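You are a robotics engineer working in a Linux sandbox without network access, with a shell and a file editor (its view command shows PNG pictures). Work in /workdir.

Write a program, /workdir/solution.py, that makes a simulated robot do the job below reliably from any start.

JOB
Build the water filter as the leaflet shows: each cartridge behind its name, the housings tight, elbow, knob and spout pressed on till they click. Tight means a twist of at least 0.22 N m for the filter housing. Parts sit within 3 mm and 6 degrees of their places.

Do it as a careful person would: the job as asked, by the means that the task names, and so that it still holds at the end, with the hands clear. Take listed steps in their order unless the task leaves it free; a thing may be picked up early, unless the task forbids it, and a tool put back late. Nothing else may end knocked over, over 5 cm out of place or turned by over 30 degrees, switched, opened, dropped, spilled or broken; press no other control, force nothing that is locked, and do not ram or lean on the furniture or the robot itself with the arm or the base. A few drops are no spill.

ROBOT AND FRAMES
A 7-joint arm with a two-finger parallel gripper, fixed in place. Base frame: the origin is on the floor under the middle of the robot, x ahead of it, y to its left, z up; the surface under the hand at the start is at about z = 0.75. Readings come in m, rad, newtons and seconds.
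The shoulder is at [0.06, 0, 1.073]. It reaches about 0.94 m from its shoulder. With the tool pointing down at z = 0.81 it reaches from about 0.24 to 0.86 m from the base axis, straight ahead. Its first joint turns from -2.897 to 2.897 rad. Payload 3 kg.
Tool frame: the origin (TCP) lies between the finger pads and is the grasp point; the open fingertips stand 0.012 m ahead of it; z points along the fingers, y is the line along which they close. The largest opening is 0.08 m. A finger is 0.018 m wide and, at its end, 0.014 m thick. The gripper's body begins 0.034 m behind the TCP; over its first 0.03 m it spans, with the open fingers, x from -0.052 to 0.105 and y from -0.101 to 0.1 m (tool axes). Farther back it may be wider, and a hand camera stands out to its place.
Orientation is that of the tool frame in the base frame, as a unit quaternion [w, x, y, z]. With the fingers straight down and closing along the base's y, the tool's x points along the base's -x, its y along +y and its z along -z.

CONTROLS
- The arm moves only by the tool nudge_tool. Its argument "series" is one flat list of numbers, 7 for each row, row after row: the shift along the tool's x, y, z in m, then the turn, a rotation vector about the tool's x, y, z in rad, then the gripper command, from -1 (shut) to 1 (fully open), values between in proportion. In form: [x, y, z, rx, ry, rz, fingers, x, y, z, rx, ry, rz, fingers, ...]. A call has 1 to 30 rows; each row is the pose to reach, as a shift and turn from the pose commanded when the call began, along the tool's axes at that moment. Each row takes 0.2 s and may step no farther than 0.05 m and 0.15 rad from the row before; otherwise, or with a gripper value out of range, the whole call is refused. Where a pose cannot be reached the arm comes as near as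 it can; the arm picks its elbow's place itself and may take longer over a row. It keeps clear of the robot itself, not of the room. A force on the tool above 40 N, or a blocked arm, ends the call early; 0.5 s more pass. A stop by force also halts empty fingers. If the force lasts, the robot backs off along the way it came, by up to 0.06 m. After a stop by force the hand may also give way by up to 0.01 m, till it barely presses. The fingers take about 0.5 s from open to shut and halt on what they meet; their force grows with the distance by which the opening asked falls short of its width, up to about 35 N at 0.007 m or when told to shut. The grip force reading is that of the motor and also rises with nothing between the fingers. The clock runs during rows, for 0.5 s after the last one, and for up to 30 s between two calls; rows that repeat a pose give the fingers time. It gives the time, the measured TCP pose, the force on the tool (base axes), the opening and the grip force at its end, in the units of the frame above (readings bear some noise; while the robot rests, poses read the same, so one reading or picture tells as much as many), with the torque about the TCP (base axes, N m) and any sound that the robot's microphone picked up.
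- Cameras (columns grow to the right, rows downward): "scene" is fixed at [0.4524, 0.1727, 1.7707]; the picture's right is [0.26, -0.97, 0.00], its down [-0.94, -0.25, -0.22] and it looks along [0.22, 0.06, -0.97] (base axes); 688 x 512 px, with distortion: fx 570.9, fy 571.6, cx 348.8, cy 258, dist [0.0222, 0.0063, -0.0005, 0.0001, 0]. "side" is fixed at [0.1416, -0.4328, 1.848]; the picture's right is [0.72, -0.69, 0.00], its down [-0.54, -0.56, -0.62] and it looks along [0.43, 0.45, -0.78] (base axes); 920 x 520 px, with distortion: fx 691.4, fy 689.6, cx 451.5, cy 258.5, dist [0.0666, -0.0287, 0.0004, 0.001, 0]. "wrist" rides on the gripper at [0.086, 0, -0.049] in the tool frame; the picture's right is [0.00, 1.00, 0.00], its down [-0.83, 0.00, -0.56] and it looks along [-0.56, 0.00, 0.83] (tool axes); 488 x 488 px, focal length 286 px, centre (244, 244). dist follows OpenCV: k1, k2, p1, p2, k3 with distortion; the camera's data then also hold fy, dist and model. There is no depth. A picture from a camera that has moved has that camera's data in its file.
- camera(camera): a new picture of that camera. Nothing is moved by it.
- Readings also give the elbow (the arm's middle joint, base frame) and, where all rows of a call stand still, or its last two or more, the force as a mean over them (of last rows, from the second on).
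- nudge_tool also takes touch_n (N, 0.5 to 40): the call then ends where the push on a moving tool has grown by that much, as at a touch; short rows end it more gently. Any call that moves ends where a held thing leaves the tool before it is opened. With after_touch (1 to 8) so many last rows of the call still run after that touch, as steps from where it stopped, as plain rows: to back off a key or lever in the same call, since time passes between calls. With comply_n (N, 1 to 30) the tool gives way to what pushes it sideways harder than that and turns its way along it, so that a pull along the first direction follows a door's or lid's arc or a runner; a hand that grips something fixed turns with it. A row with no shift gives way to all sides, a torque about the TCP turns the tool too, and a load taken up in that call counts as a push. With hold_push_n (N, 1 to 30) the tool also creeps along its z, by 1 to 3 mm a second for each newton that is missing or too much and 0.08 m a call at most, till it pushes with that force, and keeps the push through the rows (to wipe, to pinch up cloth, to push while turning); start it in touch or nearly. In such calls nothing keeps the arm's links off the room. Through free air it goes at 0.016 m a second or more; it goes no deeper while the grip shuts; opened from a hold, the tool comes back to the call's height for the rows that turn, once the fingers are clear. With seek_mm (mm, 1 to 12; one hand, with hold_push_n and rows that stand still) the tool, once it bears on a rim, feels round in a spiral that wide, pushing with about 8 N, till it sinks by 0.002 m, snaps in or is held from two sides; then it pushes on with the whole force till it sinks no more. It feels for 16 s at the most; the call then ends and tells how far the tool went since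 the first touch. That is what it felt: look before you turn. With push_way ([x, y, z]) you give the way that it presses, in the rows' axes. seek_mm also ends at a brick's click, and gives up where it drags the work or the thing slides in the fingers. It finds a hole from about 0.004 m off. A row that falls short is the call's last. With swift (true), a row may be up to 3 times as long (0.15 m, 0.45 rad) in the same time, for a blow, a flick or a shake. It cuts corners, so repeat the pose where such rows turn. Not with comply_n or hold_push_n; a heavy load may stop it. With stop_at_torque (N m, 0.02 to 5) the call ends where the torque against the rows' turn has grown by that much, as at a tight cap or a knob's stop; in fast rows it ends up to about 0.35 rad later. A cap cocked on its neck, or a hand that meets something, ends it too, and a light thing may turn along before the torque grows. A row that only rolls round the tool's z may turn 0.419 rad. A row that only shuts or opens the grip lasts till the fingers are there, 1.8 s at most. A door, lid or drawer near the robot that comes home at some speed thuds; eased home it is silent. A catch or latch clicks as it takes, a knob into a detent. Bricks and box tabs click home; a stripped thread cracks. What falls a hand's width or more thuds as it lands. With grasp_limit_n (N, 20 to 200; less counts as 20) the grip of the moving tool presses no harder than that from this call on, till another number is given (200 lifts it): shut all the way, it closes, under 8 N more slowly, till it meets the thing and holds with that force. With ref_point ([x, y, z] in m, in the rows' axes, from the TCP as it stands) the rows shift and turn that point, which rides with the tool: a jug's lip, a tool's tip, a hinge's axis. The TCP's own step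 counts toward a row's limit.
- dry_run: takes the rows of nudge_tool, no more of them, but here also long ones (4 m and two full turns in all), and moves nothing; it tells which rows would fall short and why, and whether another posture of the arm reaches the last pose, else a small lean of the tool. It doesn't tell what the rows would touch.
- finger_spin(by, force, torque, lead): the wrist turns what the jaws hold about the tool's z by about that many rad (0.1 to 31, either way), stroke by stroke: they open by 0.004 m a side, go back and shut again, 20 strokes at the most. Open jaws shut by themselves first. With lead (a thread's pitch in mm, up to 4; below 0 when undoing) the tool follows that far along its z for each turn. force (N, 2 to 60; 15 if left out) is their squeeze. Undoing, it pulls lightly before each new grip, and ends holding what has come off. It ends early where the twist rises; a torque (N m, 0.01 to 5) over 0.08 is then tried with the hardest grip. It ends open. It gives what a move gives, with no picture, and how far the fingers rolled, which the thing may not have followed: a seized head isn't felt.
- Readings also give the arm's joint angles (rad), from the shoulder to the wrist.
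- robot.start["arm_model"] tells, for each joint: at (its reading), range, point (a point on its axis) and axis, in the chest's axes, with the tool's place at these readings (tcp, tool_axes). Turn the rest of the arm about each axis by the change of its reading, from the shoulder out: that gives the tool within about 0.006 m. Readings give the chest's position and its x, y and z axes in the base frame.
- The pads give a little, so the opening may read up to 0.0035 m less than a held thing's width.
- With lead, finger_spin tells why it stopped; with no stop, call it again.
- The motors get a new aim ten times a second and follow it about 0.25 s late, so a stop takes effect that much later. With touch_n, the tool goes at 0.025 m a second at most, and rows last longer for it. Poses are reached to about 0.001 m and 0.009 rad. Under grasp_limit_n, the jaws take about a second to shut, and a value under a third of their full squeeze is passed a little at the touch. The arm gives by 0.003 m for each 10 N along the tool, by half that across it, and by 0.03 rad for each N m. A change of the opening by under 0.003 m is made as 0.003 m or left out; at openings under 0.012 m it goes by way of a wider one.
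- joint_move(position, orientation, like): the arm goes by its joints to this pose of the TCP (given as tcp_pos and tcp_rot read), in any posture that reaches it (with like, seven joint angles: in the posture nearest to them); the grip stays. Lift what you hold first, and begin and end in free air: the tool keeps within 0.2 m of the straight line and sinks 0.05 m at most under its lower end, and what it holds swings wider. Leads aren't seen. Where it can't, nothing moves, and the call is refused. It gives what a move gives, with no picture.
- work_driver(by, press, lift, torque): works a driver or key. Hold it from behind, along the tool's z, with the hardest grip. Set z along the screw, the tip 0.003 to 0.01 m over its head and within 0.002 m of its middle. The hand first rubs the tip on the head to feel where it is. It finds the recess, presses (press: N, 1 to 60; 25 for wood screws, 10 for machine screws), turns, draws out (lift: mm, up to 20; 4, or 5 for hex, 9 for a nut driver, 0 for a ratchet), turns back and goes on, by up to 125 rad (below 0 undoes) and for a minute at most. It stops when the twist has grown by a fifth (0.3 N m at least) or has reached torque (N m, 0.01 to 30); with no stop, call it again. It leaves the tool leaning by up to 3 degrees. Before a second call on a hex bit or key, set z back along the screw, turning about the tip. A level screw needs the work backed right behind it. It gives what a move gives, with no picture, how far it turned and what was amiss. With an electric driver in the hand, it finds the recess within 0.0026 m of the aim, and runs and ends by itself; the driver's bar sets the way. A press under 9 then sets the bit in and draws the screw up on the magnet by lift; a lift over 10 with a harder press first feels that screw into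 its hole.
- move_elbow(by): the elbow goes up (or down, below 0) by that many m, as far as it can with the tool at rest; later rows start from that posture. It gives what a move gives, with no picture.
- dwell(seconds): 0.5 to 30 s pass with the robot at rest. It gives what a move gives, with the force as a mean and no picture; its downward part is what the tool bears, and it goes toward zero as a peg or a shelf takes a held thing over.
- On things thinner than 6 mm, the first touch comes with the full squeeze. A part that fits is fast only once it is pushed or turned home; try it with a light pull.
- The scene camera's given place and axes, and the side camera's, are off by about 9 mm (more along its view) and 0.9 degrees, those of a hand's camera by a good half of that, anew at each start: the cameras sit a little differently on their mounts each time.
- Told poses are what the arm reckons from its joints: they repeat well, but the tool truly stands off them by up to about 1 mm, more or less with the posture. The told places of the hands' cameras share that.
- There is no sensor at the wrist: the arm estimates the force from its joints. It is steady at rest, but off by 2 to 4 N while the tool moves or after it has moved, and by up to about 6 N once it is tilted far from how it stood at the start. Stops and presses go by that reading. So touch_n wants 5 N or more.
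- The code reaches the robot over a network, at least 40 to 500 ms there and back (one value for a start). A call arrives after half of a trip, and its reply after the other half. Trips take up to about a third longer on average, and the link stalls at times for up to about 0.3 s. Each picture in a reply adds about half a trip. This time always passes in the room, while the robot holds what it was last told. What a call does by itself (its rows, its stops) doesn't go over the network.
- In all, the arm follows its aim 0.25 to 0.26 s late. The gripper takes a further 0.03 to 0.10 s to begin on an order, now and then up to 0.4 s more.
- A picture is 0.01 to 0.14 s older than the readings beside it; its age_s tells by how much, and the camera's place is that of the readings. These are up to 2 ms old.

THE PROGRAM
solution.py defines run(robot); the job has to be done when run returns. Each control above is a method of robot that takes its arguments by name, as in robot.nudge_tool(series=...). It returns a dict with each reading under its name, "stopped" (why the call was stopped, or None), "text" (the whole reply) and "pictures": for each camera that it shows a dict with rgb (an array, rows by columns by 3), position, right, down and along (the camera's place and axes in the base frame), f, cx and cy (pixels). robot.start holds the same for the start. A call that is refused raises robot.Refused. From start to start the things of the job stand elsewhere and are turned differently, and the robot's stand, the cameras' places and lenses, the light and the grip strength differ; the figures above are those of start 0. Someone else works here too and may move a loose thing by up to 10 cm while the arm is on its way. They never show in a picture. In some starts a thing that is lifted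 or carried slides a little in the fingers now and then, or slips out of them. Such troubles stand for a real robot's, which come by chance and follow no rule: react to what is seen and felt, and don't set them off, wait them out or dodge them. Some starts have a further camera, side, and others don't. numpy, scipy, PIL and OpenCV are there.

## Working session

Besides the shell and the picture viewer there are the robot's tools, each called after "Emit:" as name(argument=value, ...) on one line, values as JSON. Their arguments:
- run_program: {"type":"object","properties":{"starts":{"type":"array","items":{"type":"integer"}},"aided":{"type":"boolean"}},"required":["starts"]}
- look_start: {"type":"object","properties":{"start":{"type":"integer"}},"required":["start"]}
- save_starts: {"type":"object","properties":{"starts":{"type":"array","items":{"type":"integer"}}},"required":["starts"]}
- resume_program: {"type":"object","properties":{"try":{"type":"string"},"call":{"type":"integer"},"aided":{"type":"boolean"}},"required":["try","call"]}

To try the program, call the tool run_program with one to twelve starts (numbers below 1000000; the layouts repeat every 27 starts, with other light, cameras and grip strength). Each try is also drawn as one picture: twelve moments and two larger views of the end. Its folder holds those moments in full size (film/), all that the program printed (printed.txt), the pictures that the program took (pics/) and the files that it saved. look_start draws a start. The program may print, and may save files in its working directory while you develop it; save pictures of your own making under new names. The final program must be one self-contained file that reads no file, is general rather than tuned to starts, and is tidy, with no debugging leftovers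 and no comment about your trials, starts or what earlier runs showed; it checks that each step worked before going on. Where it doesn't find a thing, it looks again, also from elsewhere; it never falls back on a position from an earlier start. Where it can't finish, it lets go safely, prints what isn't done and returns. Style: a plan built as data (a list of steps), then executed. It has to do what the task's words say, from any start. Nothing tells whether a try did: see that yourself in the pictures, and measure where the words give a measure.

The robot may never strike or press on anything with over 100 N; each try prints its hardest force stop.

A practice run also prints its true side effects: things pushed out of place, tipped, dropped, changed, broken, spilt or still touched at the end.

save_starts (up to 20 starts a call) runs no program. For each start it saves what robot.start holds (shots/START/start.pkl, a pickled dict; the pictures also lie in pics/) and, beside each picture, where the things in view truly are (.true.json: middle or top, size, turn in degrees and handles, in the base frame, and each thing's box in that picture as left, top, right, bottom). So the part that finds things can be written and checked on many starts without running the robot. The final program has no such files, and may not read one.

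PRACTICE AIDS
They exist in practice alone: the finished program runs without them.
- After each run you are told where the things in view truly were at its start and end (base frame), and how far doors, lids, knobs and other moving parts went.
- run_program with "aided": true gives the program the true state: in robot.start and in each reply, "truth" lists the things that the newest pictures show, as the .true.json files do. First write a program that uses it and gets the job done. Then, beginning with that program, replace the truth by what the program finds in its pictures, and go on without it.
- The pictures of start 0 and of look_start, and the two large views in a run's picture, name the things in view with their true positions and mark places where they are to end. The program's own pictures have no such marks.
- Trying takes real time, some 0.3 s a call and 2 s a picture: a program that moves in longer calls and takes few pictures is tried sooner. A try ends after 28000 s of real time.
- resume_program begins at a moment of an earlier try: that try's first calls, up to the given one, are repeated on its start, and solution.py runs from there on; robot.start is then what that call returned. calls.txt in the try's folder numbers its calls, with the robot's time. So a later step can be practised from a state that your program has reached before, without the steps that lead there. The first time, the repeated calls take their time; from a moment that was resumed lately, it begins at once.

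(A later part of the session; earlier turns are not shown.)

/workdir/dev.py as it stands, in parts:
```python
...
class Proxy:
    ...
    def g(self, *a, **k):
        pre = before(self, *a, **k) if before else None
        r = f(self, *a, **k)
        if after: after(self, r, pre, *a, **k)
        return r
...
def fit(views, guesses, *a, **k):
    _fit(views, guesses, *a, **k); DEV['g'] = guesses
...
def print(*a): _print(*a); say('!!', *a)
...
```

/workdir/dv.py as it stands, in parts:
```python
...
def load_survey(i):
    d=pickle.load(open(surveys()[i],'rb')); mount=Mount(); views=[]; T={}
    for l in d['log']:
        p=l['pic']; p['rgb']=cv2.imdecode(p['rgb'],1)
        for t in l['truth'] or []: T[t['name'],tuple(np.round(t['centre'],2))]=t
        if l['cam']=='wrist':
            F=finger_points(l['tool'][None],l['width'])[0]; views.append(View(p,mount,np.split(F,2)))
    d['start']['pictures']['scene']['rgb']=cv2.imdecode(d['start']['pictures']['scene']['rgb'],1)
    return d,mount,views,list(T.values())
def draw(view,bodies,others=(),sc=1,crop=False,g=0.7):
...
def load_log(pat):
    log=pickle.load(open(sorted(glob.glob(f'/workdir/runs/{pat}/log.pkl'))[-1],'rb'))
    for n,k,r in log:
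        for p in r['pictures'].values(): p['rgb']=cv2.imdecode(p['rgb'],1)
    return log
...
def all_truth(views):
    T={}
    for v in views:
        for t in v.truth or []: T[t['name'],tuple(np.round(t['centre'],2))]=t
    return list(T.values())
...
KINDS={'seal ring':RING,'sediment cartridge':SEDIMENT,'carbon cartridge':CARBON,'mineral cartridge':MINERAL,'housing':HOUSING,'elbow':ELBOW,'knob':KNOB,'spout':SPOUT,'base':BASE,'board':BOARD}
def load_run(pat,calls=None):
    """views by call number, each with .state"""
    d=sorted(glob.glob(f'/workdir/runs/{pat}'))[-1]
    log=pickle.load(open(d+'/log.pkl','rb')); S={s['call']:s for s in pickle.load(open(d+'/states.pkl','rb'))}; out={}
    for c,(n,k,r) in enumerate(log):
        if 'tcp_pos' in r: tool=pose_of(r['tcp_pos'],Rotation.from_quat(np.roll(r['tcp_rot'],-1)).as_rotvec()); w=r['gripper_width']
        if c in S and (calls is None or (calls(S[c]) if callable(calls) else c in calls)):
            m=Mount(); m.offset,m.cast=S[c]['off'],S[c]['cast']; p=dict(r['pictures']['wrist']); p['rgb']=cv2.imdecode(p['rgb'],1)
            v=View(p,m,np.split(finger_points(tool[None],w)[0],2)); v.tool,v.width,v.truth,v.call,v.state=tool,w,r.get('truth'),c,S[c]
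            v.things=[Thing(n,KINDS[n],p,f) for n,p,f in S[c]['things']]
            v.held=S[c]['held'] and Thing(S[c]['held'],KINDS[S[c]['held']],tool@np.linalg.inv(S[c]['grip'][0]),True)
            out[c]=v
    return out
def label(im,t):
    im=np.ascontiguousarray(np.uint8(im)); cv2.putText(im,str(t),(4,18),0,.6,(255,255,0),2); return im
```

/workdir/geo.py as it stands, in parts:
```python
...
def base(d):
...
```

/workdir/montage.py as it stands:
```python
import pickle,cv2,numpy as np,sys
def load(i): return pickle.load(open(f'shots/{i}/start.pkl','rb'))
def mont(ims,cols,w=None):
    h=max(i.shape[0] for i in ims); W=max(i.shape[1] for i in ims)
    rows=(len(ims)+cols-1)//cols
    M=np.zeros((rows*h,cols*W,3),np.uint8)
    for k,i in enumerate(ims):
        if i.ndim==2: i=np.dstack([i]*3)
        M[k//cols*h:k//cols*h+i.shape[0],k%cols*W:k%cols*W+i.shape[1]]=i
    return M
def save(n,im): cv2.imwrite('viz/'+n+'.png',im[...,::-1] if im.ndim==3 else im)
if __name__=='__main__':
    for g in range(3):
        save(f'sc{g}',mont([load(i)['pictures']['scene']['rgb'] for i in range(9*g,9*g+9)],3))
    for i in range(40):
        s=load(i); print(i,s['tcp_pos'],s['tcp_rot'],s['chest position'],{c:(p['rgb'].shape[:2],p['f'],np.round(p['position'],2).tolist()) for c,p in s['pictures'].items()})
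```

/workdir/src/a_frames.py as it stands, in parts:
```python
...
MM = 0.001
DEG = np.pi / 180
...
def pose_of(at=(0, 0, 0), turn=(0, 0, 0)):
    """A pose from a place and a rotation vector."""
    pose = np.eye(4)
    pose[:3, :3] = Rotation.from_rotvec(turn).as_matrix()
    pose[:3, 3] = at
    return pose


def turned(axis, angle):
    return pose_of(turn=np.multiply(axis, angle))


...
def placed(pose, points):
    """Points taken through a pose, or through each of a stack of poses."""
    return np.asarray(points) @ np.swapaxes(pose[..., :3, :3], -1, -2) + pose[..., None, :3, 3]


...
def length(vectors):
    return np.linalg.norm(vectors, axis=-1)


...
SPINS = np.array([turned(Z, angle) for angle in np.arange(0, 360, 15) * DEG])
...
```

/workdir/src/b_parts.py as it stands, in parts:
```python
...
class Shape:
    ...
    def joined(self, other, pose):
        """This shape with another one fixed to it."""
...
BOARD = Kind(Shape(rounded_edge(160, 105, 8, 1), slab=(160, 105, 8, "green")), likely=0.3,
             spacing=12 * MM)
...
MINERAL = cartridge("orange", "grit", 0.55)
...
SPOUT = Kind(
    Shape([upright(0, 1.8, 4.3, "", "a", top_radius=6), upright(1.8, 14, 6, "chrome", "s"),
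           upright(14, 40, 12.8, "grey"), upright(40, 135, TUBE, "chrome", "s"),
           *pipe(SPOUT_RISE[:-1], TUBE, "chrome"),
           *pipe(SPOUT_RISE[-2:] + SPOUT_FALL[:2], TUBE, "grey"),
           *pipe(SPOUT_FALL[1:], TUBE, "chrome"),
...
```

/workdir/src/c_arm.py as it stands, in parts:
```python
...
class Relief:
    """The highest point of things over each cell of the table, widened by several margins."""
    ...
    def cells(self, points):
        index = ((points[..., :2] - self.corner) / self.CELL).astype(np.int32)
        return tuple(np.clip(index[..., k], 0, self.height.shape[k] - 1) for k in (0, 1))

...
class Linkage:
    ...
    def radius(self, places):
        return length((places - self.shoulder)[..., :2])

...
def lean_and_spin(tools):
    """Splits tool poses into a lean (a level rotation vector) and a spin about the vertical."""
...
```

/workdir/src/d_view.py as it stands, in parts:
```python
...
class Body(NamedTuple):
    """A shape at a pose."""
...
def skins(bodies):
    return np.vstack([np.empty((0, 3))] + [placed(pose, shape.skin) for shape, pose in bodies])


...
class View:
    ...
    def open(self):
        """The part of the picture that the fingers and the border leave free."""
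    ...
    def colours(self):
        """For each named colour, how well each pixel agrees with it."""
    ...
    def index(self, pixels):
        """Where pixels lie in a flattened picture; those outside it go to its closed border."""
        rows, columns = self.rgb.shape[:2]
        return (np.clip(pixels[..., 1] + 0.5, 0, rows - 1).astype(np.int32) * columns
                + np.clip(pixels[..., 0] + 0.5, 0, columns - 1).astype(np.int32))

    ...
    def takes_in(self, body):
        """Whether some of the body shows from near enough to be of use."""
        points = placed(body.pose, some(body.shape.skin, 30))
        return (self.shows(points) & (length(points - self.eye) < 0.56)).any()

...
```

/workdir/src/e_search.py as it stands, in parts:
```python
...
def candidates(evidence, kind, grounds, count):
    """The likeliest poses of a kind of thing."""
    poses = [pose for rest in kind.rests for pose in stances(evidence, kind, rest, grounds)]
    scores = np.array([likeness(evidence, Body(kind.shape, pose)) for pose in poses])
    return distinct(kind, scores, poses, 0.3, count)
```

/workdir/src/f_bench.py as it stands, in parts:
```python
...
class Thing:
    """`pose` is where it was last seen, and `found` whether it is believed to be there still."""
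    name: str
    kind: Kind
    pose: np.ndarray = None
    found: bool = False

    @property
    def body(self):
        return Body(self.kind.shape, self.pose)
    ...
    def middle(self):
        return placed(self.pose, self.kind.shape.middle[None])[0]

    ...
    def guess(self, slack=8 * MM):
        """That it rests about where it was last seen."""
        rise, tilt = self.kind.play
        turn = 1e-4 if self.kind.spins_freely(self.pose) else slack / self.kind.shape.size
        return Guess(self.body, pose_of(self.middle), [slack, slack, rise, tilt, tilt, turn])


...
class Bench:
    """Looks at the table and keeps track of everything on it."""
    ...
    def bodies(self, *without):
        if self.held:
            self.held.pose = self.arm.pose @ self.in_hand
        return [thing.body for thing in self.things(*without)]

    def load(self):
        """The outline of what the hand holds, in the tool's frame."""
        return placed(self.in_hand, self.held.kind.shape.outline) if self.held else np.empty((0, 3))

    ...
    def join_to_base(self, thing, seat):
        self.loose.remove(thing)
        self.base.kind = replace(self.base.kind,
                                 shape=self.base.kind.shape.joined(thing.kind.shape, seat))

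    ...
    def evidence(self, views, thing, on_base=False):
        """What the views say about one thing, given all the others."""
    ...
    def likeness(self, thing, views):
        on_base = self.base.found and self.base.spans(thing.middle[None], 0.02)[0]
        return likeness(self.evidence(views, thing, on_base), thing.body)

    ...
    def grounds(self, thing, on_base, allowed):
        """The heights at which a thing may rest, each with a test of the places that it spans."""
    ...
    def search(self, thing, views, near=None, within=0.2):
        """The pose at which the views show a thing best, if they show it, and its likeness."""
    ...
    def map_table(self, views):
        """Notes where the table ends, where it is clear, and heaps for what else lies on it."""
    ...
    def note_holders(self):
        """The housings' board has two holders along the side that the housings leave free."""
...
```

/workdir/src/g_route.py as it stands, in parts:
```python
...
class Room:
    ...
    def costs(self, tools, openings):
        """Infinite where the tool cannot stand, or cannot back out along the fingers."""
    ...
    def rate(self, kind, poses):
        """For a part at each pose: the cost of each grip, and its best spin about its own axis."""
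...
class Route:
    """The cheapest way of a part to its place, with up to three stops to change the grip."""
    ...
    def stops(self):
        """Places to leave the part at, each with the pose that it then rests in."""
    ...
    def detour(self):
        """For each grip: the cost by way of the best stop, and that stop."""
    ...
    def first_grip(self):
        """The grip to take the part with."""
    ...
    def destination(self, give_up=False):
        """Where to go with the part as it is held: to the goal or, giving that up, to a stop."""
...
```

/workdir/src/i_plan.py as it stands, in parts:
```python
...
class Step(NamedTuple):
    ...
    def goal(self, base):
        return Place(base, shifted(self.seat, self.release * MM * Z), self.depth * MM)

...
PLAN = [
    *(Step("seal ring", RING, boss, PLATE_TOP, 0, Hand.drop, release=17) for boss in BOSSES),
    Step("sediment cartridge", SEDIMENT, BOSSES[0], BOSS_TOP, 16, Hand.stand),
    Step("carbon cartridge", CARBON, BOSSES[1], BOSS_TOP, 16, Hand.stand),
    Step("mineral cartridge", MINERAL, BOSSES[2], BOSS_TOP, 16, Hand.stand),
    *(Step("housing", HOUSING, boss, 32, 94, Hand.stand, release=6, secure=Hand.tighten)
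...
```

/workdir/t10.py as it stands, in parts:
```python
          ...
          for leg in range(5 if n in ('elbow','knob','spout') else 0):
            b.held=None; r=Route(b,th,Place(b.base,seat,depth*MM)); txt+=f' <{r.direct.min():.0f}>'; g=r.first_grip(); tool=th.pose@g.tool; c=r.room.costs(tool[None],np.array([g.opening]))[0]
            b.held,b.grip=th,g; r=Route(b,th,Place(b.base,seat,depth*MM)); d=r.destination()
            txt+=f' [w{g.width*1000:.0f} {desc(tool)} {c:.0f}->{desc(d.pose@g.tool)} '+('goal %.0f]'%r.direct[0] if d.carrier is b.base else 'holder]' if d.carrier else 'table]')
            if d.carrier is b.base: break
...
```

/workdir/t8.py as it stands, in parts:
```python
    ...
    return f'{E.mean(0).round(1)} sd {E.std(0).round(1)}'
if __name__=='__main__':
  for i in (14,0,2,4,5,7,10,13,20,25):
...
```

```bash
cd /workdir; grep -v "support base\|nudge_tool {'touch\|strain\|nudge_tool {'hold" runs/016_start8/trace.txt | cut -c1-150 | awk '/STEP knob/{p=1} p' | head -16; echo; grep -v "support base\|nudge_tool {'touch\|strain\|nudge_tool {'hold" runs/016_start20/trace.txt | cut -c1-150 | awk '/STEP spout/{exit} 1' ; echo;  grep -v "support base\|nudge_tool {'touch\|strain\|nudge_tool {'hold" runs/016_start14/trace.txt | cut -c1-150 | awk '/STEP knob/{exit} 1'
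```

```text
[104] STEP knob t=290
[107]   stayed knob True 0.83 err[0.7, 1.5, -1.2] z0.758 t0
[107]   grasp knob w29 lean 20.1
[111]   support knob 0.08 err[54.7, -23.6, -0.9] z0.758 t0
[111] !! knob: it is not where it was seen
[112]   FIND knob
[117]   spot knob True 2 err[0.6, 1.2, -0.9] z0.758 t0
[119]   stayed knob True 0.82 err[0.5, 1.0, -0.9] z0.758 t0
[119]   grasp knob w29 lean 20.3
[123]   support knob 0.66 err[0.3, 1.1, -0.1] z0.758 t0
[127]   grasped w=29.0 bias [-1.0, -2.4, -0.2] [-1.5, 0.7, -0.2] 0.73
[129]   hold sup 0.80 err[0.4, 0.8, -0.6] z0.783 t0
[129]   bring to base lean 20.1
[132]   hold sup 0.81 err[-0.1, 0.0, -0.8] z0.874 t0
[135]   hold sup 0.82 err[-0.3, 0.6, -0.5] z0.801 t0
[138]   feel left 4.5

[42] survey t=104 [-2.5, 6.2, -4.0] [0.2, 0.1, 0.7]
[42] STEP elbow t=104
[48]   stayed elbow True 0.47 err[1.3, 0.2, -0.7] z0.75 t180 y-92.0
[48]   grasp elbow w40 lean 30.8
[52]   support elbow 0.69 err[0.9, 0.3, -0.9] z0.75 t180 y-92.0
[57]   grasped w=38.9 bias [-0.0, 0.1, 0.6] [-0.2, -0.3, -0.4] 0.71
[59]   hold sup 0.71 err[0.1, 0.1, -1.2] z0.775 t180 y-92.0
[59]   bring to table lean 30.0
[62]   hold [-1.3, 0.7, 0.7] [0.5, -0.1, 0.3] sup 0.72 err[-1.2, 0.4, -1.5] z0.773 t120 y1.0
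[65]   hold sup 0.73 err[-1.6, 0.3, -1.5] z0.756 t120 y0.0
[69]   feel left 2.5
[76]   stayed elbow False 0.41 err[-2.2, -0.2, 5.9] z0.748 t90 y-93.0
[76]   FIND elbow
[83]   spot elbow True 2 err[0.4, -1.1, -1.7] z0.748 t90 y-93.0
[85]   grasp elbow w40 lean 5.0
[90]   support elbow 0.73 err[-0.0, -0.9, -1.5] z0.748 t90 y-93.0
[95]   grasped w=39.2 bias [1.2, 0.8, 0.0] [-0.6, 0.9, 0.4] 0.80
[97]   hold sup 0.79 err[0.1, -0.3, -1.7] z0.773 t90 y-93.0
[97]   bring to table lean 0.0
[100]   hold [0.1, -0.5, 0.3] [-0.1, -0.6, -0.5] sup 0.75 err[1.1, 1.5, -1.6] z0.774 t89 y33.0
[103]   hold sup 0.69 err[1.3, 1.6, -1.9] z0.757 t90 y-13.0
[106]   feel left 2.0
[114]   stayed elbow True 0.54 err[0.9, -0.2, -0.4] z0.748 t90 y90.0
[114]   grasp elbow w40 lean 2.9
[118]   support elbow 0.87 err[0.7, -0.1, -0.4] z0.748 t90 y90.0
[123]   grasped w=39.2 bias [0.8, -0.7, -0.2] [-0.8, 0.1, -0.5] 0.88
[125]   hold sup 0.86 err[0.7, 0.5, -0.5] z0.773 t90 y91.0
[125]   bring to table lean 0.0
[127]   hold sup 0.86 err[1.0, 0.1, -0.8] z0.772 t90 y16.0
[129]   hold sup 0.88 err[0.5, 0.2, -0.5] z0.755 t90 y-178.0
[133]   feel left 3.6
[139]   stayed elbow True 0.56 err[0.8, -0.3, -0.5] z0.748 t90 y89.0
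[139]   grasp elbow w40 lean 25.3
[144]   support elbow 0.73 err[0.7, 0.0, -0.0] z0.748 t90 y89.0
[149]   grasped w=38.5 bias [0.6, -0.5, 1.4] [-0.5, 0.4, 0.8] 0.75
[151]   hold sup 0.69 err[1.4, 0.1, -1.7] z0.775 t90 y90.0
[151]   bring to board lean 65.1
[156]   hold [-0.1, 0.2, 0.9] [-1.6, -0.9, 0.5] sup 0.68 err[1.9, -0.7, 1.1] z0.792 t1 y12.0
[156]   support board 0.68 err[1.9, -0.9, -8.4] z0.75 t0 y-91.0
[159]   hold sup 0.72 err[2.3, -0.4, 0.3] z0.776 t2 y14.0
[159]   support board 0.67 err[1.5, -0.9, -8.0] z0.75 t0 y-91.0
[163]   feel left 6.3
[173]   stayed elbow True 0.62 err[0.8, 0.4, -0.1] z0.76 t0 y14.0
[173]   grasp elbow w19 lean 19.9
[178]   support elbow 0.75 err[0.8, 0.5, 0.2] z0.76 t0 y14.0
[182]   grasped w=18.4 bias [-0.7, -0.5, 0.1] [-0.4, 0.7, -0.7] 0.57
[184]   hold sup 0.83 err[0.3, 0.1, 0.5] z0.785 t0 y14.0
[184]   bring to base lean 20.0
[188]   hold [-0.6, 0.1, -0.2] [-0.5, 0.3, 0.8] sup 0.75 err[0.7, -0.1, 0.3] z0.845 t0 y-171.0
[191]   hold sup 0.81 err[0.8, 1.0, -0.1] z0.798 t1 y-170.0
[195]   feel left 13.6
[197]   pushed (16, 0.003) [-0.8, -0.2, -7.8] F [-1.53  0.54 -0.5 ] t=478
[199]   pushed (23, 0.003) [-1.1, 0.1, -2.7] F [ 2.89  0.6  -3.63] t=485
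[206]   inspect elbow [0.4, -0.1] 1.0 sup [0.74, 0.76] err[0.6, 0.0, 0.2] z0.78 t0 y-170.0
[206] STEP knob t=502
[209]   stayed knob True 0.83 err[0.4, 0.1, -1.3] z0.758 t0
[209]   grasp knob w29 lean 19.9
[212]   support knob 0.67 err[0.5, 0.2, -0.2] z0.758 t0
[216]   grasped w=29.2 bias [-1.3, -1.9, -0.5] [-1.9, -0.1, 1.4] 0.72
[218]   hold sup 0.64 err[-0.5, 0.7, -0.2] z0.784 t2
[218]   bring to base lean 20.0
[222]   hold [4.8, 0.2, -6.3] [-0.4, 2.1, -0.4] sup 0.41 err[-3.3, 6.9, 2.4] z0.86 t2
[222] !! knob: it has slid in the fingers
[224]   hold [1.0, 0.5, -0.5] [-0.7, -0.6, -0.2] sup 0.70 err[-3.1, 7.9, 3.0] z0.884 t2
[224]   bring to table lean 8.6
[228]   hold sup 0.76 err[-5.7, 2.1, 6.0] z0.763 t29
[231]   hold [2.0, -0.0, -3.3] [-1.3, -3.3, -1.4] sup 0.30 err[-6.9, 0.9, 9.0] z0.747 t29
[235]   feel left 5.1
[239]   stayed knob False 0.59 err[-2.7, 1.6, 7.1] z0.75 t0
[239]   FIND knob
[245]   spot knob True 2 err[1.2, -0.2, -1.0] z0.75 t0
[248]   grasp knob w29 lean 20.2
[253]   support knob 0.70 err[1.2, -0.3, -1.1] z0.75 t0
[257]   grasped w=28.8 bias [-1.7, 0.5, -0.7] [0.2, 1.0, 0.2] 0.78
[259]   hold sup 0.83 err[1.4, -0.2, -1.1] z0.775 t0
[259]   bring to base lean 20.0
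[263]   hold sup 0.71 err[0.3, -1.3, -2.0] z0.86 t0
[266]   hold sup 0.69 err[0.2, -1.0, -1.5] z0.802 t0
[271]   feel left 2.8
[273]   pushed (16, 0.003) [-0.2, -1.5, 2.1] F [-0.71  1.3   0.45] t=642
[275]   pushed (23, 0.003) [-0.7, -0.2, 0.1] F [-0.79  1.63  0.24] t=650
[277]   pushed (30, 0.003) [-0.8, -0.4, -3.3] F [ 1.88  1.28 -3.06] t=659
[286]   inspect knob [0.1, 0.1] 0.6 sup [0.7, 0.75] err[0.5, -0.4, -0.7] z0.784 t0

[41] survey t=123 [0.9, 0.6, -10.3] [0.3, -0.3, -0.2]
[47]   stayed base True 0.81 err[-0.1, -0.6, 0.5]
[47]   grasp base w48 lean 0.1
[57]   grasped w=47.3 bias [0.6, 1.3, 0.6] [0.5, -0.0, -0.5] 0.71
[65]   stayed base True 0.80 err[0.5, -0.8, 0.4]
[65] STEP elbow t=211
[72]   stayed elbow True 0.58 err[0.5, -0.2, -0.1] z0.756 t90 y174.0
[72] !! elbow: no grip leads to its place
[78]   stayed elbow True 0.50 err[0.6, 0.0, -0.6] z0.756 t90 y174.0
[78]   grasp elbow w40 lean 46.2
[83]   support elbow 0.83 err[0.4, -0.1, -0.3] z0.756 t90 y174.0
[88]   grasped w=39.2 bias [-1.0, -1.4, 0.6] [-3.1, 2.7, -1.2] 0.73
[90]   hold sup 0.77 err[0.1, 1.2, 0.0] z0.78 t88 y143.0
[90]   bring to table lean 45.0
[94]   hold [-0.5, -0.5, 0.3] [0.6, -1.4, 0.3] sup 0.74 err[-1.0, -0.3, -0.3] z0.771 t88 y-137.0
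[96]   hold sup 0.78 err[-0.6, -0.4, -0.2] z0.754 t86 y-151.0
[100]   feel left 4.0
[108]   stayed elbow True 0.35 err[0.0, -1.1, -0.2] z0.748 t90 y-64.0
[108]   grasp elbow w40 lean 24.7
[113]   support elbow 0.72 err[0.1, -1.1, 0.2] z0.748 t90 y-64.0
[117]   grasped w=38.8 bias [0.8, -1.3, 0.9] [-0.7, 0.4, -0.7] 0.76
[119]   hold sup 0.84 err[-0.5, 0.4, -0.5] z0.773 t90 y-66.0
[119]   bring to board lean 64.9
[124]   hold [1.4, 0.0, 0.1] [-1.0, -0.2, -1.3] sup 0.76 err[-0.1, -0.8, 0.8] z0.796 t1 y-23.0
[124]   support board 0.72 err[0.4, -0.4, -8.3] z0.75 t0 y-128.0
[127]   hold sup 0.78 err[0.9, -1.5, 0.6] z0.776 t2 y-22.0
[127]   support board 0.71 err[0.2, -0.6, -8.1] z0.75 t0 y-128.0
[130]   feel left 5.8
[138]   stayed elbow True 0.63 err[-0.3, 0.3, 0.5] z0.76 t0 y-23.0
[138]   grasp elbow w19 lean 50.8
[143]   support elbow 0.81 err[-0.2, 0.2, 0.5] z0.76 t0 y-23.0
[147]   grasped w=17.8 bias [-0.3, 0.0, -0.0] [0.7, 0.1, -0.4] 0.90
[149]   hold sup 0.90 err[-0.8, -0.4, 0.9] z0.785 t1 y-22.0
[149]   bring to base lean 50.0
[154]   hold [-0.3, -1.1, 0.4] [-0.1, 0.4, 0.2] sup 0.90 err[1.0, -0.1, -0.1] z0.816 t0 y139.0
[157]   hold sup 0.91 err[1.4, -0.5, -0.8] z0.799 t1 y139.0
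[161]   feel left 3.6
[163]   pushed (16, 0.003) [-0.1, -0.2, -1.2] F [ 0.2   0.58 -4.33] t=487
[170]   inspect elbow [0.7, -0.3] 0.8 sup [0.77, 0.72] err[-0.3, -0.9, 0.3] z0.78 t0 y139.0
```

```bash
cd /workdir; export OMP_NUM_THREADS=1; cat > ob.py <<'E'
# offline bench from a run: bench_at(pat, call) -> bench, views by call
from dv import *
def rundir(pat): return sorted(glob.glob(f'/workdir/runs/{pat}'))[-1]
def survey_end(pat):
    for l in open(rundir(pat)+'/trace.txt'):
        if '] survey t=' in l: return int(l[1:l.index(']')])
def bench_at(pat,call=None,table=True):
    d=rundir(pat); log=pickle.load(open(d+'/log.pkl','rb')); S=pickle.load(open(d+'/states.pkl','rb')); end=survey_end(pat)
    first=min((s for s in S if s['call']>end),key=lambda s:s['call'])
    class R: start=log[0][2]
    R.start['pictures']['scene']['rgb']=cv2.imdecode(R.start['pictures']['scene']['rgb'],1)
    V=load_run(pat,lambda s:s['call']<=end); views=list(V.values())
    b=Bench(R,[Thing(n,KINDS[n]) for n,p,f in first['things'][3:]])
    for v in views: v.mount=b.mount
    def put(s):
        b.mount.offset,b.mount.cast=s['off'],s['cast']
        for t,(n,p,f) in zip((b.base,*b.boards),s['things']): t.pose,t.found=p,f
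        b.loose=[Thing(n,KINDS[n],p,f) for n,p,f in s['things'][3:]]
    put(first); b.note_holders()
    if table: b.map_table(views)
    if call is not None: put(max((s for s in S if s['call']<=call),key=lambda s:s['call']))
    return b,views
def truth_of(views,name):
    return [t for v in views for t in v.truth or [] if name in t['name']]
E
cat > t16.py <<'E'
from ob import *
for pat in sys.argv[1:]:
    b,V=bench_at(pat,table=False); T=truth_of(V,'spout')[0]; th=b.loose[-1]; views=V[-4:]+V[:-8]
    print(pat,len(V),'true',T['centre'],T['tilt'],T['yaw'],'believed',th.middle, 'like %.2f'%b.likeness(th,views))
    ev=b.evidence(views,th)
    if T['tilt']<20:
        h=min((b.tray.pose@h for h in b.holders),key=lambda h:length(h[:2,3]-T['centre'][:2])); print(' holder',h[:3,3])
        sc=[(likeness(ev,Body(SPOUT.shape,h@turned(Z,a)@SPOUT.rests[0])),a) for a in np.arange(0,360,7.5)*DEG]; print('  holder hyp',np.round([s for s,a in sc],2))
        a=max(sc)[1]; g=replace(th,pose=h@turned(Z,a)@SPOUT.rests[0]).guess(8*MM); fit(views,[g],b.bodies(th),blur=4); print('  fitted %.2f'%likeness(ev,g.body),placed(g.pose,SPOUT.shape.middle[None])[0]-T['centre'], [round(likeness([e],g.body),2) for e in ev])
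    for on_base in (False,True):
        ev=b.evidence(views,th,on_base); t0=time.time()
        for pose in candidates(ev,SPOUT,b.grounds(th,on_base,lambda p:abs(b.arm.linkage.radius(p)-.6)<.37),5):
            s0=likeness(ev,Body(SPOUT.shape,pose)); g=replace(th,pose=pose).guess(10*MM); fit(views,[g],b.bodies(th),blur=4.6)
            print('   ',on_base,'%.2f %.2f sup %.2f'%(s0,likeness(ev,g.body),g.support),placed(g.pose,SPOUT.shape.middle[None])[0],'up %.1f'%g.pose[2,2])
E
python t16.py 016_start0 016_start2 016_start8
```

```text
016_start0 13 true [0.742, -0.153, 0.844] 3 -92.0 believed [0.683 0.229 0.759] like 0.25
 holder [ 0.772 -0.154  0.758]
  holder hyp [0.18 0.18 0.19 0.19 0.2  0.21 0.23 0.22 0.22 0.21 0.23 0.29 0.42 0.33 0.24 0.21 0.21 0.19 0.19 0.2  0.19 0.18 0.18 0.18 0.17 0.18 0.18 0.17 0.16 0.16 0.15 0.15 0.15
 0.16 0.17 0.18 0.17 0.19 0.19 0.19 0.18 0.18 0.17 0.16 0.16 0.17 0.17 0.17]
  fitted 0.47 [-0.    -0.001 -0.   ] [0.0, 0.0, np.float64(0.48), np.float64(0.35), np.float64(0.55), np.float64(0.53), np.float64(0.02), 0.0, 0.0]
    False 0.40 0.47 sup 0.69 [ 0.742 -0.154  0.844] up 1.0
    False 0.30 0.28 sup 0.37 [0.832 0.425 0.768] up -0.0
    False 0.26 0.47 sup 0.69 [ 0.742 -0.154  0.844] up 1.0
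    False 0.25 0.27 sup 0.39 [0.831 0.424 0.759] up 0.1
    False 0.25 0.25 sup 0.41 [ 0.535 -0.224  0.758] up -0.0
    True 0.31 0.37 sup 0.34 [0.599 0.258 0.779] up -0.1
    True 0.31 0.31 sup 0.31 [0.638 0.232 0.785] up -0.0
    True 0.30 0.30 sup 0.27 [0.63  0.234 0.784] up -0.1
    True 0.29 0.30 sup 0.23 [0.621 0.23  0.787] up -0.1
    True 0.29 0.28 sup 0.20 [0.622 0.226 0.786] up -0.1
016_start2 13 true [0.801, -0.205, 0.844] 3 -93.0 believed [ 0.8   -0.205  0.843] like 0.44
 holder [ 0.83  -0.206  0.757]
  holder hyp [0.23 0.22 0.22 0.21 0.2  0.2  0.21 0.2  0.2  0.2  0.19 0.19 0.2  0.19 0.17 0.17 0.17 0.17 0.16 0.15 0.15 0.16 0.16 0.16 0.16 0.17 0.18 0.19 0.19 0.21 0.21 0.22 0.22
 0.22 0.21 0.24 0.37 0.31 0.23 0.22 0.2  0.19 0.19 0.19 0.19 0.21 0.23 0.22]
  fitted 0.43 [-0.001 -0.    -0.001] [0.0, 0.0, np.float64(0.46), np.float64(0.43), np.float64(0.45), np.float64(0.28), 0.0, 0.0, 0.0]
    False 0.38 0.43 sup 0.65 [ 0.8   -0.205  0.843] up 1.0
    False 0.33 0.07 sup 0.16 [0.57  0.076 0.761] up -0.0
    False 0.31 0.07 sup 0.18 [0.583 0.078 0.76 ] up -0.0
    False 0.28 0.28 sup 0.35 [0.867 0.376 0.758] up 0.1
    False 0.28 0.28 sup 0.36 [ 0.875 -0.071  0.761] up 0.1
    True 0.27 0.26 sup 0.26 [0.722 0.152 0.785] up 0.1
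    True 0.26 0.26 sup 0.13 [0.642 0.107 0.788] up -0.2
    True 0.26 0.25 sup 0.21 [0.674 0.102 0.787] up -0.2
    True 0.26 0.25 sup 0.16 [0.646 0.094 0.787] up -0.2
    True 0.26 0.26 sup 0.18 [0.629 0.113 0.783] up -0.1
016_start8 13 true [0.795, -0.29, 0.844] 3 -88.0 believed [ 0.796 -0.289  0.843] like 0.45
 holder [ 0.827 -0.287  0.757]
  holder hyp [0.21 0.21 0.22 0.23 0.24 0.24 0.25 0.28 0.26 0.26 0.26 0.3  0.43 0.34 0.26 0.24 0.22 0.21 0.2  0.21 0.23 0.23 0.23 0.23 0.23 0.24 0.24 0.24 0.24 0.24 0.24 0.23 0.23
 0.23 0.22 0.21 0.22 0.21 0.21 0.21 0.22 0.21 0.2  0.19 0.19 0.2  0.2  0.2 ]
  fitted 0.45 [ 0.002  0.001 -0.001] [0.0, 0.0, np.float64(0.45), np.float64(0.46), np.float64(0.51), np.float64(0.47), np.float64(0.18), 0.0, 0.0]
    False 0.43 0.45 sup 0.73 [ 0.797 -0.289  0.843] up 1.0
    False 0.36 0.14 sup 0.30 [ 0.742 -0.036  0.757] up -0.3
    False 0.35 0.23 sup 0.33 [ 0.728 -0.05   0.754] up -0.2
    False 0.35 0.34 sup 0.33 [ 0.724 -0.038  0.762] up -0.2
    False 0.32 0.32 sup 0.49 [ 0.895 -0.58   0.76 ] up -0.2
    True 0.29 0.32 sup 0.32 [ 0.767 -0.019  0.784] up -0.1
    True 0.29 0.27 sup 0.30 [0.771 0.01  0.787] up -0.1
    True 0.28 0.28 sup 0.33 [0.779 0.056 0.784] up -0.1
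    True 0.28 0.28 sup 0.29 [ 0.77  -0.028  0.783] up -0.2
    True 0.28 0.28 sup 0.28 [ 0.755 -0.028  0.785] up -0.1
```

```bash
cd /workdir; export OMP_NUM_THREADS=1; cat > t17.py <<'E'
from ob import *
pat=sys.argv[1]
b,V=bench_at(pat,survey_end(pat),table=False); b.holders=[]; 
for k in b.boards: k.kind=BOARD
views=V[-4:]+V[:-8]; T=all_truth(V)
print([v.call for v in V])
for thing in sorted(b.loose, key=lambda thing: (thing.kind.stemmed, -thing.kind.shape.size * thing.kind.round)):
    t0=time.time(); pose,s=b.search(thing,views); thing.pose,thing.found=pose,pose is not None
    print(thing.name,'%.2f'%s,thing.found and min((thing.middle-t['centre'] for t in T if thing.name.split()[0] in t['name']),key=length),'%.1fs'%(time.time()-t0))
th=b.loose[-1]
for on_base in (False,True):
        ev=b.evidence(views,th,on_base); t0=time.time()
        for pose in candidates(ev,SPOUT,b.grounds(th,on_base,lambda p:abs(b.arm.linkage.radius(p)-.6)<.37),8):
            s0=likeness(ev,Body(SPOUT.shape,pose)); g=replace(th,pose=pose).guess(10*MM); fit(views,[g],b.bodies(th),blur=4.6)
            print('   ',on_base,'%.2f %.2f sup %.2f'%(s0,likeness(ev,g.body),g.support),placed(g.pose,SPOUT.shape.middle[None])[0],'up %.1f'%g.pose[2,2])
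E
python t17.py 016_start0
```

```text
[2, 5, 8, 11, 14, 17, 20, 22, 27, 31, 34, 38, 42]
housing 0.76 [-0.    -0.002  0.002] 3.8s
housing 0.73 [-0.001 -0.001  0.002] 2.5s
housing 0.70 [-0.     0.     0.001] 2.2s
sediment cartridge 0.71 [-0.002 -0.     0.002] 2.4s
carbon cartridge 0.44 [-0.002 -0.001  0.   ] 2.3s
mineral cartridge 0.78 [-0.002 -0.001  0.002] 1.6s
seal ring 0.76 [-0.001 -0.     0.001] 0.8s
seal ring 0.75 [-0.001  0.     0.   ] 0.8s
seal ring 0.74 [-0.001 -0.001  0.001] 0.8s
knob 0.80 [-0.    -0.002  0.001] 1.6s
elbow 0.53 [-0.    -0.002  0.   ] 4.7s
spout 0.58 [-0.057  0.385 -0.085] 12.9s
    False 0.45 0.53 sup 0.47 [0.682 0.236 0.757] up 0.0
    False 0.40 0.47 sup 0.67 [ 0.742 -0.153  0.844] up 1.0
    False 0.30 0.26 sup 0.34 [0.833 0.429 0.761] up 0.0
    False 0.29 0.11 sup 0.53 [0.718 0.181 0.756] up 0.0
    False 0.27 0.23 sup 0.36 [ 0.534 -0.095  0.774] up 0.1
    False 0.27 0.27 sup 0.40 [0.823 0.394 0.76 ] up -0.1
    False 0.25 0.24 sup 0.34 [ 0.767 -0.091  0.771] up -0.0
    False 0.25 0.47 sup 0.67 [ 0.742 -0.153  0.844] up 1.0
    True 0.32 0.31 sup 0.29 [0.595 0.253 0.784] up -0.1
    True 0.32 0.32 sup 0.30 [0.637 0.232 0.784] up -0.0
    True 0.30 0.31 sup 0.29 [0.631 0.233 0.785] up -0.1
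    True 0.30 0.30 sup 0.29 [0.634 0.232 0.787] up -0.1
    True 0.29 0.28 sup 0.26 [0.668 0.23  0.79 ] up -0.1
    True 0.29 0.29 sup 0.21 [0.621 0.228 0.788] up -0.1
    True 0.29 0.29 sup 0.22 [0.615 0.23  0.792] up -0.1
    True 0.28 0.29 sup 0.24 [0.623 0.243 0.789] up -0.2
```

```bash
cd /workdir; export OMP_NUM_THREADS=1; cat > t18.py <<'E'
from ob import *
rows=[]
for pat in sys.argv[2:]:
    b,V=bench_at(pat,survey_end(pat),table=False); b.holders=[]
    for k in b.boards: k.kind=BOARD
    views=V[-4:]+V[:-8]; T=all_truth(V)
    for th in sorted(b.loose, key=lambda thing: (thing.kind.stemmed, -thing.kind.shape.size * thing.kind.round)):
        kind=th.kind; C=[]; rel=Relief(skins(b.bodies(th)))
        for on_base in (False,True)[:1+(not kind.round)]:
            ev=b.evidence(views,th,on_base)
            for pose in candidates(ev,kind,b.grounds(th,on_base,lambda p:abs(b.arm.linkage.radius(p)-.6)<.37),5):
                g=replace(th,pose=pose).guess(3*kind.spacing); fit(views,[g],b.bodies(th),blur=kind.spacing/(.75*MM))
                m=placed(g.pose,kind.shape.middle[None])[0]; e=min(length(m-t['centre']) for t in T if th.name.split()[0] in t['name'])
                P=placed(g.pose,kind.shape.outline); pen=(P[:,2]<rel.height[rel.cells(P)]-4*MM).mean()
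                C.append((likeness(ev,g.body),g.support,e,pen,on_base,g.pose)); rows.append((pat,th.name)+C[-1][:5])
        best=min(C,key=lambda c:(c[2]>.005,-c[0])); th.pose,th.found=best[5],True
pickle.dump(rows,open(sys.argv[1],'wb'))
E
(python t18.py viz/r1.pkl 016_start0 016_start2 016_start7 016_start8 016_start10 015_start1 & python t18.py viz/r2.pkl 016_start13 016_start14 016_start16 016_start20 015_start6; wait); python - <<'E'
import pickle,numpy as np
R=pickle.load(open('viz/r1.pkl','rb'))+pickle.load(open('viz/r2.pkl','rb'))
for n in dict.fromkeys(r[1] for r in R):
    T=[r for r in R if r[1]==n and r[4]<.005]; F=[r for r in R if r[1]==n and r[4]>.012]
    B={}
    for r in T: B[r[0]]=max(B.get(r[0],r),r,key=lambda r:r[2])
    print(n,len(B),'true like',np.round(sorted(r[2] for r in B.values()),2)[:4],'sup',np.round(sorted(r[3] for r in B.values()),2)[:4],'pen',round(max(r[5] for r in T),2))
    print('    false',[(round(r[2],2),round(r[3],2),round(r[5],2),int(r[4]*1000),int(r[6])) for r in sorted(F,key=lambda r:-r[2]-.5*r[3])[:6]])
E
```

```text
housing 11 true like [0.75 0.76 0.76 0.76] sup [0.59 0.62 0.62 0.66] pen 0.0
    false [(np.float64(0.25), 0.34, np.float64(0.44), 51, 0), (np.float64(0.26), 0.3, np.float64(0.0), 269, 0), (np.float64(0.24), 0.32, np.float64(0.46), 53, 0), (np.float64(0.24), 0.29, np.float64(0.46), 52, 0), (np.float64(0.24), 0.29, np.float64(0.46), 52, 0), (np.float64(0.24), 0.26, np.float64(0.37), 56, 0)]
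sediment cartridge 11 true like [0.64 0.65 0.65 0.66] sup [0.57 0.58 0.58 0.61] pen 0.0
    false [(np.float64(0.33), 0.33, np.float64(0.0), 152, 0), (np.float64(0.33), 0.32, np.float64(0.0), 34, 0), (np.float64(0.3), 0.35, np.float64(0.0), 35, 0), (np.float64(0.31), 0.33, np.float64(0.0), 33, 0), (np.float64(0.31), 0.33, np.float64(0.0), 34, 0), (np.float64(0.31), 0.31, np.float64(0.0), 32, 0)]
carbon cartridge 11 true like [0.41 0.44 0.44 0.48] sup [0.66 0.66 0.68 0.73] pen 0.0
    false [(np.float64(0.33), 0.41, np.float64(0.0), 15, 0), (np.float64(0.27), 0.47, np.float64(0.0), 37, 0), (np.float64(0.28), 0.44, np.float64(0.0), 14, 0), (np.float64(0.29), 0.42, np.float64(0.0), 13, 0), (np.float64(0.24), 0.47, np.float64(0.0), 37, 0), (np.float64(0.3), 0.35, np.float64(0.0), 34, 0)]
mineral cartridge 10 true like [0.7  0.76 0.76 0.76] sup [0.64 0.68 0.73 0.73] pen 0.0
    false [(np.float64(0.46), 0.32, np.float64(0.56), 342, 0), (np.float64(0.43), 0.29, np.float64(0.0), 199, 0), (np.float64(0.43), 0.28, np.float64(0.0), 214, 0), (np.float64(0.44), 0.23, np.float64(0.07), 292, 0), (np.float64(0.41), 0.28, np.float64(0.0), 159, 0), (np.float64(0.43), 0.24, np.float64(0.0), 261, 0)]
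seal ring 11 true like [0.71 0.73 0.75 0.75] sup [0.67 0.7  0.7  0.71] pen 0.14
    false [(np.float64(0.4), 0.0, np.float64(0.5), 18, 0), (np.float64(0.4), 0.0, np.float64(0.5), 18, 0), (np.float64(0.39), 0.0, np.float64(0.53), 18, 0), (np.float64(0.39), 0.0, np.float64(0.78), 18, 0), (np.float64(0.38), 0.0, np.float64(0.7), 19, 0), (np.float64(0.38), 0.0, np.float64(0.7), 19, 0)]
knob 11 true like [0.67 0.7  0.8  0.8 ] sup [0.59 0.6  0.72 0.76] pen 0.0
    false []
elbow 11 true like [0.46 0.49 0.49 0.51] sup [0.66 0.69 0.73 0.73] pen 0.0
    false [(np.float64(0.4), 0.58, np.float64(0.0), 17, 0), (np.float64(0.39), 0.55, np.float64(0.0), 16, 0), (np.float64(0.41), 0.51, np.float64(0.0), 13, 0), (np.float64(0.37), 0.53, np.float64(0.0), 22, 0), (np.float64(0.33), 0.44, np.float64(0.0), 12, 0), (np.float64(0.28), 0.49, np.float64(0.0), 312, 0)]
spout 11 true like [0.43 0.44 0.45 0.45] sup [0.61 0.62 0.63 0.63] pen 0.0
    false [(np.float64(0.58), 0.51, np.float64(0.75), 398, 0), (np.float64(0.5), 0.38, np.float64(0.48), 254, 0), (np.float64(0.41), 0.47, np.float64(0.12), 16, 0), (np.float64(0.43), 0.43, np.float64(0.7), 408, 0), (np.float64(0.4), 0.39, np.float64(0.79), 205, 0), (np.float64(0.36), 0.46, np.float64(0.83), 421, 0)]
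```

```bash
cd /workdir; export OMP_NUM_THREADS=1; python - <<'E'
import pickle,numpy as np
R=pickle.load(open('viz/r1.pkl','rb'))+pickle.load(open('viz/r2.pkl','rb'))
for p in dict.fromkeys(r[0] for r in R):
    M=[r for r in R if r[0]==p and r[1].startswith('mineral')]
    if min(r[4] for r in M)>.005: print(p,[np.round(r[2:],3) for r in M])
E
cat > t19.py <<'E'
from ob import *
def desc(tool): 
    l,s=lean_and_spin(tool); return f'l{np.degrees(length(l)):.0f}'
def assembled(b,upto=9):
    for step in PLAN[:upto]:
        b.join_to_base(next(t for t in b.loose if t.kind is step.kind),step.seat)
def walk(b,th,step):
    txt=''; ok=False; keep=th.pose
    try:
        for leg in range(6):
            b.held=None; r=Route(b,th,step.goal(b.base)); txt+=f' <{r.direct.min():.0f}>' if not leg else ''; g=r.first_grip(); tool=th.pose@g.tool; c=r.room.costs(tool[None],np.array([g.opening]))[0]
            b.held,b.grip=th,g; b.arm.pose=tool; r=Route(b,th,step.goal(b.base)); d=r.destination()
            txt+=f' [w{g.width*1000:.0f} {desc(tool)} {c:.0f}->{desc(d.pose@g.tool)} '+('goal %.0f]'%r.direct[0] if d.carrier is b.base else 'holder]' if d.carrier else 'table]')
            if d.carrier is b.base: ok=True; break
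            th.pose=next(rs for p,rs in r.stops() if any(np.allclose(p.local@s,d.local) for s in (SPINS if th.kind.round else SPINS[:1])))
    except Mishap as e:
        c=r.room.rate(th.kind,[th.pose])[0][0]
        txt+=f' FAIL {e} grips here {np.isfinite(c).sum()} min {c.min():.0f} detour {r.detour[0].min():.0f}'
    b.held=None; th.pose=keep
    return ok,txt
if __name__=='__main__':
  for a in sys.argv[1:]:
    pat,call=a.split(':'); b,V=bench_at(pat,int(call)); assembled(b); print(pat,'heaps',len(b.heaps),'clear',len(b.clear))
    for step in PLAN[9:]:
        th=next((t for t in b.loose if t.kind is step.kind),None)
        if th is None: b.base.kind=replace(b.base.kind,shape=b.base.kind.shape.joined(step.kind.shape,step.seat)); continue
        t0=time.time(); print('  ',th.name,'r %.2f'%b.arm.linkage.radius(th.middle),walk(b,th,step)[1],'%.0fs'%(time.time()-t0)); b.join_to_base(th,step.seat)
E
python t19.py 016_start2:54 016_start7:77 016_start10:210 016_start13:183 016_start14:72
```

```text
015_start6 [array([0.041, 0.448, 0.359, 0.747, 0.   ]), array([0.43 , 0.243, 0.262, 0.   , 0.   ]), array([0.458, 0.318, 0.343, 0.557, 0.   ]), array([0.413, 0.277, 0.159, 0.   , 0.   ]), array([0.439, 0.232, 0.292, 0.073, 0.   ])]
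016_start2 heaps 12807 clear 2826
   elbow r 0.56  <1> [w40 l24 1->l65 holder] [w19 l30 1->l30 goal 1] 15s
   knob r 0.67  <2> [w29 l20 1->l20 goal 3] 1s
   spout r 0.77  <0> [w10 l3 2->l0 goal 0] 0s
016_start7 heaps 12798 clear 2699
   elbow r 0.62  <2> [w19 l21 0->l20 goal 2] 0s
   knob r 0.70  <3> [w29 l20 1->l20 goal 3] 1s
   spout r 0.80  <0> [w10 l38 3->l54 holder] [w10 l1 0->l0 goal 0] 5s
016_start10 heaps 12204 clear 2864
   spout r 0.69  <0> [w10 l33 3->l65 holder] [w10 l1 0->l0 goal 0] 5s
016_start13 heaps 12087 clear 2619
   spout r 0.77  <0> [w26 l3 0->l4 table] [w10 l29 1->l65 holder] [w10 l0 0->l0 goal 0] 10s
016_start14 heaps 12069 clear 2751
   elbow r 0.52  <5> [w40 l25 4->l65 holder] [w19 l50 1->l50 goal 5] 16s
   knob r 0.62  <3> [w29 l50 5->l50 goal 3] 1s
   spout r 0.74  <0> [w26 l1 1->l4 table] [w10 l29 1->l65 holder] [w10 l0 0->l0 goal 0] 11s
```

```bash
cd /workdir; grep -h "heard" runs/015_start*/trace.txt runs/014_start*/trace.txt | cut -c1-170 | head -30; grep -n "mineral" runs/015_start6/trace.txt | head -5; grep -n "def press" -A22 runs/015_start1/solution.py | head -40; grep -n "def push" -A14 runs/015_start1/solution.py
```

```text
[381]     nudge_tool {'touch_n': 22} z=0.8124 F [-1.2, 3.1, -0.9] w 0.0182 heard: snap | stopped in row 3: TOUCH
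[382]     nudge_tool {'touch_n': 30} z=0.8122 F [0.8, 0.4, -0.7] w 0.0182 heard: pop | stopped in row 3: TOUCH
[384]     nudge_tool {} z=0.8123 F [-0.1, 0.9, -0.5] w 0.0352 heard: snap
[427]     nudge_tool {'touch_n': 14} z=0.8018 F [1.2, 2.1, -1.4] w 0.0286 heard: snap | stopped in row 5: TOUCH
[530]     nudge_tool {'touch_n': 14} z=0.9214 F [2.4, 3.6, -0.6] w 0.0093 heard: snap | stopped in row 7: TOUCH
[382]     nudge_tool {'touch_n': 22} z=0.8123 F [-1.9, 4.7, -0.4] w 0.0182 heard: snap | stopped in row 5: TOUCH
[384]     nudge_tool {'touch_n': 30} z=0.8120 F [-1.9, 1.2, 2.5] w 0.0182 heard: pop | stopped in row 3: TOUCH
[385]     nudge_tool {'touch_n': 30} z=0.8120 F [-6.8, 5.0, 28.7] w 0.0182 heard: snap
[452]     nudge_tool {'touch_n': 30} z=0.9208 F [-3.7, -0.4, 28.7] w 0.0094 heard: snap
5:[41]   MISSED mineral cartridge
8:[41]   FIND mineral cartridge
9:[57]   spot mineral cartridge True 6 err[-0.4, -0.0, 0.7] z0.758 t0
73:[207] STEP mineral cartridge t=469
74:[210]   stayed mineral cartridge True 0.78 err[0.6, -0.6, 1.4] z0.758 t0
1717:    def press(self, place):
1718-        """Pushes the part in, harder each time, until it clicks, and lets go."""
1719-        arm = self.arm
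1720-        arm.sounds.clear()
1721-        for force in (14, 22, 30):
1722-            left = arm.feel(self.over(place, -12 * MM), force) - 12 * MM
1723-            if "click" in arm.sounds:
1724-                break
1725-        if "click" not in arm.sounds and left > place.depth - 4 * MM:
1726-            raise Mishap("it did not find its way in")
1727-        self.let_go()
1728-
1729-    def tighten(self, thing):
1730-        """Screws a standing housing down until the twist is reached."""
1731-        bench, arm = self.bench, self.arm
1732-        grip, = grips_at((0, 0, 127), Y, 40, (0,))
1733-        (costs,), (spins,) = Room(bench, thing).rate(replace(thing.kind, grips=[grip]), [thing.pose])
1734-        if not np.isfinite(costs[0]):
1735-            raise Mishap("its cap is out of reach")
1736-        tool = thing.pose @ spins[0] @ grip.tool
1737-        arm.set_fingers(grip.opening)
1738-        if length((tool @ BACK_OUT - arm.pose)[:3, 3]) > 0.01 or length(turn_of(between(tool, arm.pose))) > 0.1:
1739-            bench.go(tool @ BACK_OUT)
```

```bash
cd /workdir; export OMP_NUM_THREADS=1; python - <<'E'
from ob import *
pat='015_start6'
b,V=bench_at(pat,survey_end(pat),table=False)
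T=truth_of(V,'mineral'); print([t['centre'] for t in T])
views=V[-4:]+V[:-8]; th=Thing('m',MINERAL,pose_of((*T[0]['centre'][:2],.758)),True)
ev=b.evidence(views,th); print([round(likeness([e],th.body),2) for e in ev], likeness(ev,th.body))
ims=[]
for v in views:
    if v.takes_in(th.body):
        ims.append(label(draw(v,[],sc=.6),v.call)); ims.append(cv2.resize(np.uint8(255*np.dstack([v.colours['orange'],v.colours['grit'],v.colours['red']])),None,fx=.6,fy=.6))
save('m',mont(ims,4)); print(b.mount.cast)
E
```

```text
[[0.677, 0.443, 0.803], [0.677, 0.443, 0.803], [0.677, 0.443, 0.803], [0.677, 0.443, 0.803], [0.677, 0.443, 0.803], [0.677, 0.443, 0.803], [0.677, 0.443, 0.803], [0.677, 0.443, 0.803], [0.677, 0.443, 0.803], [0.677, 0.443, 0.803], [0.677, 0.443, 0.803], [0.677, 0.443, 0.803], [0.677, 0.443, 0.803]]
[np.float64(0.75), np.float64(0.59), 0.0, 0.0, 0.0, 0.0, np.float64(0.12), np.float64(0.75), np.float64(0.75)] 0.7081588672232968
[ 0.129 -0.013]
```

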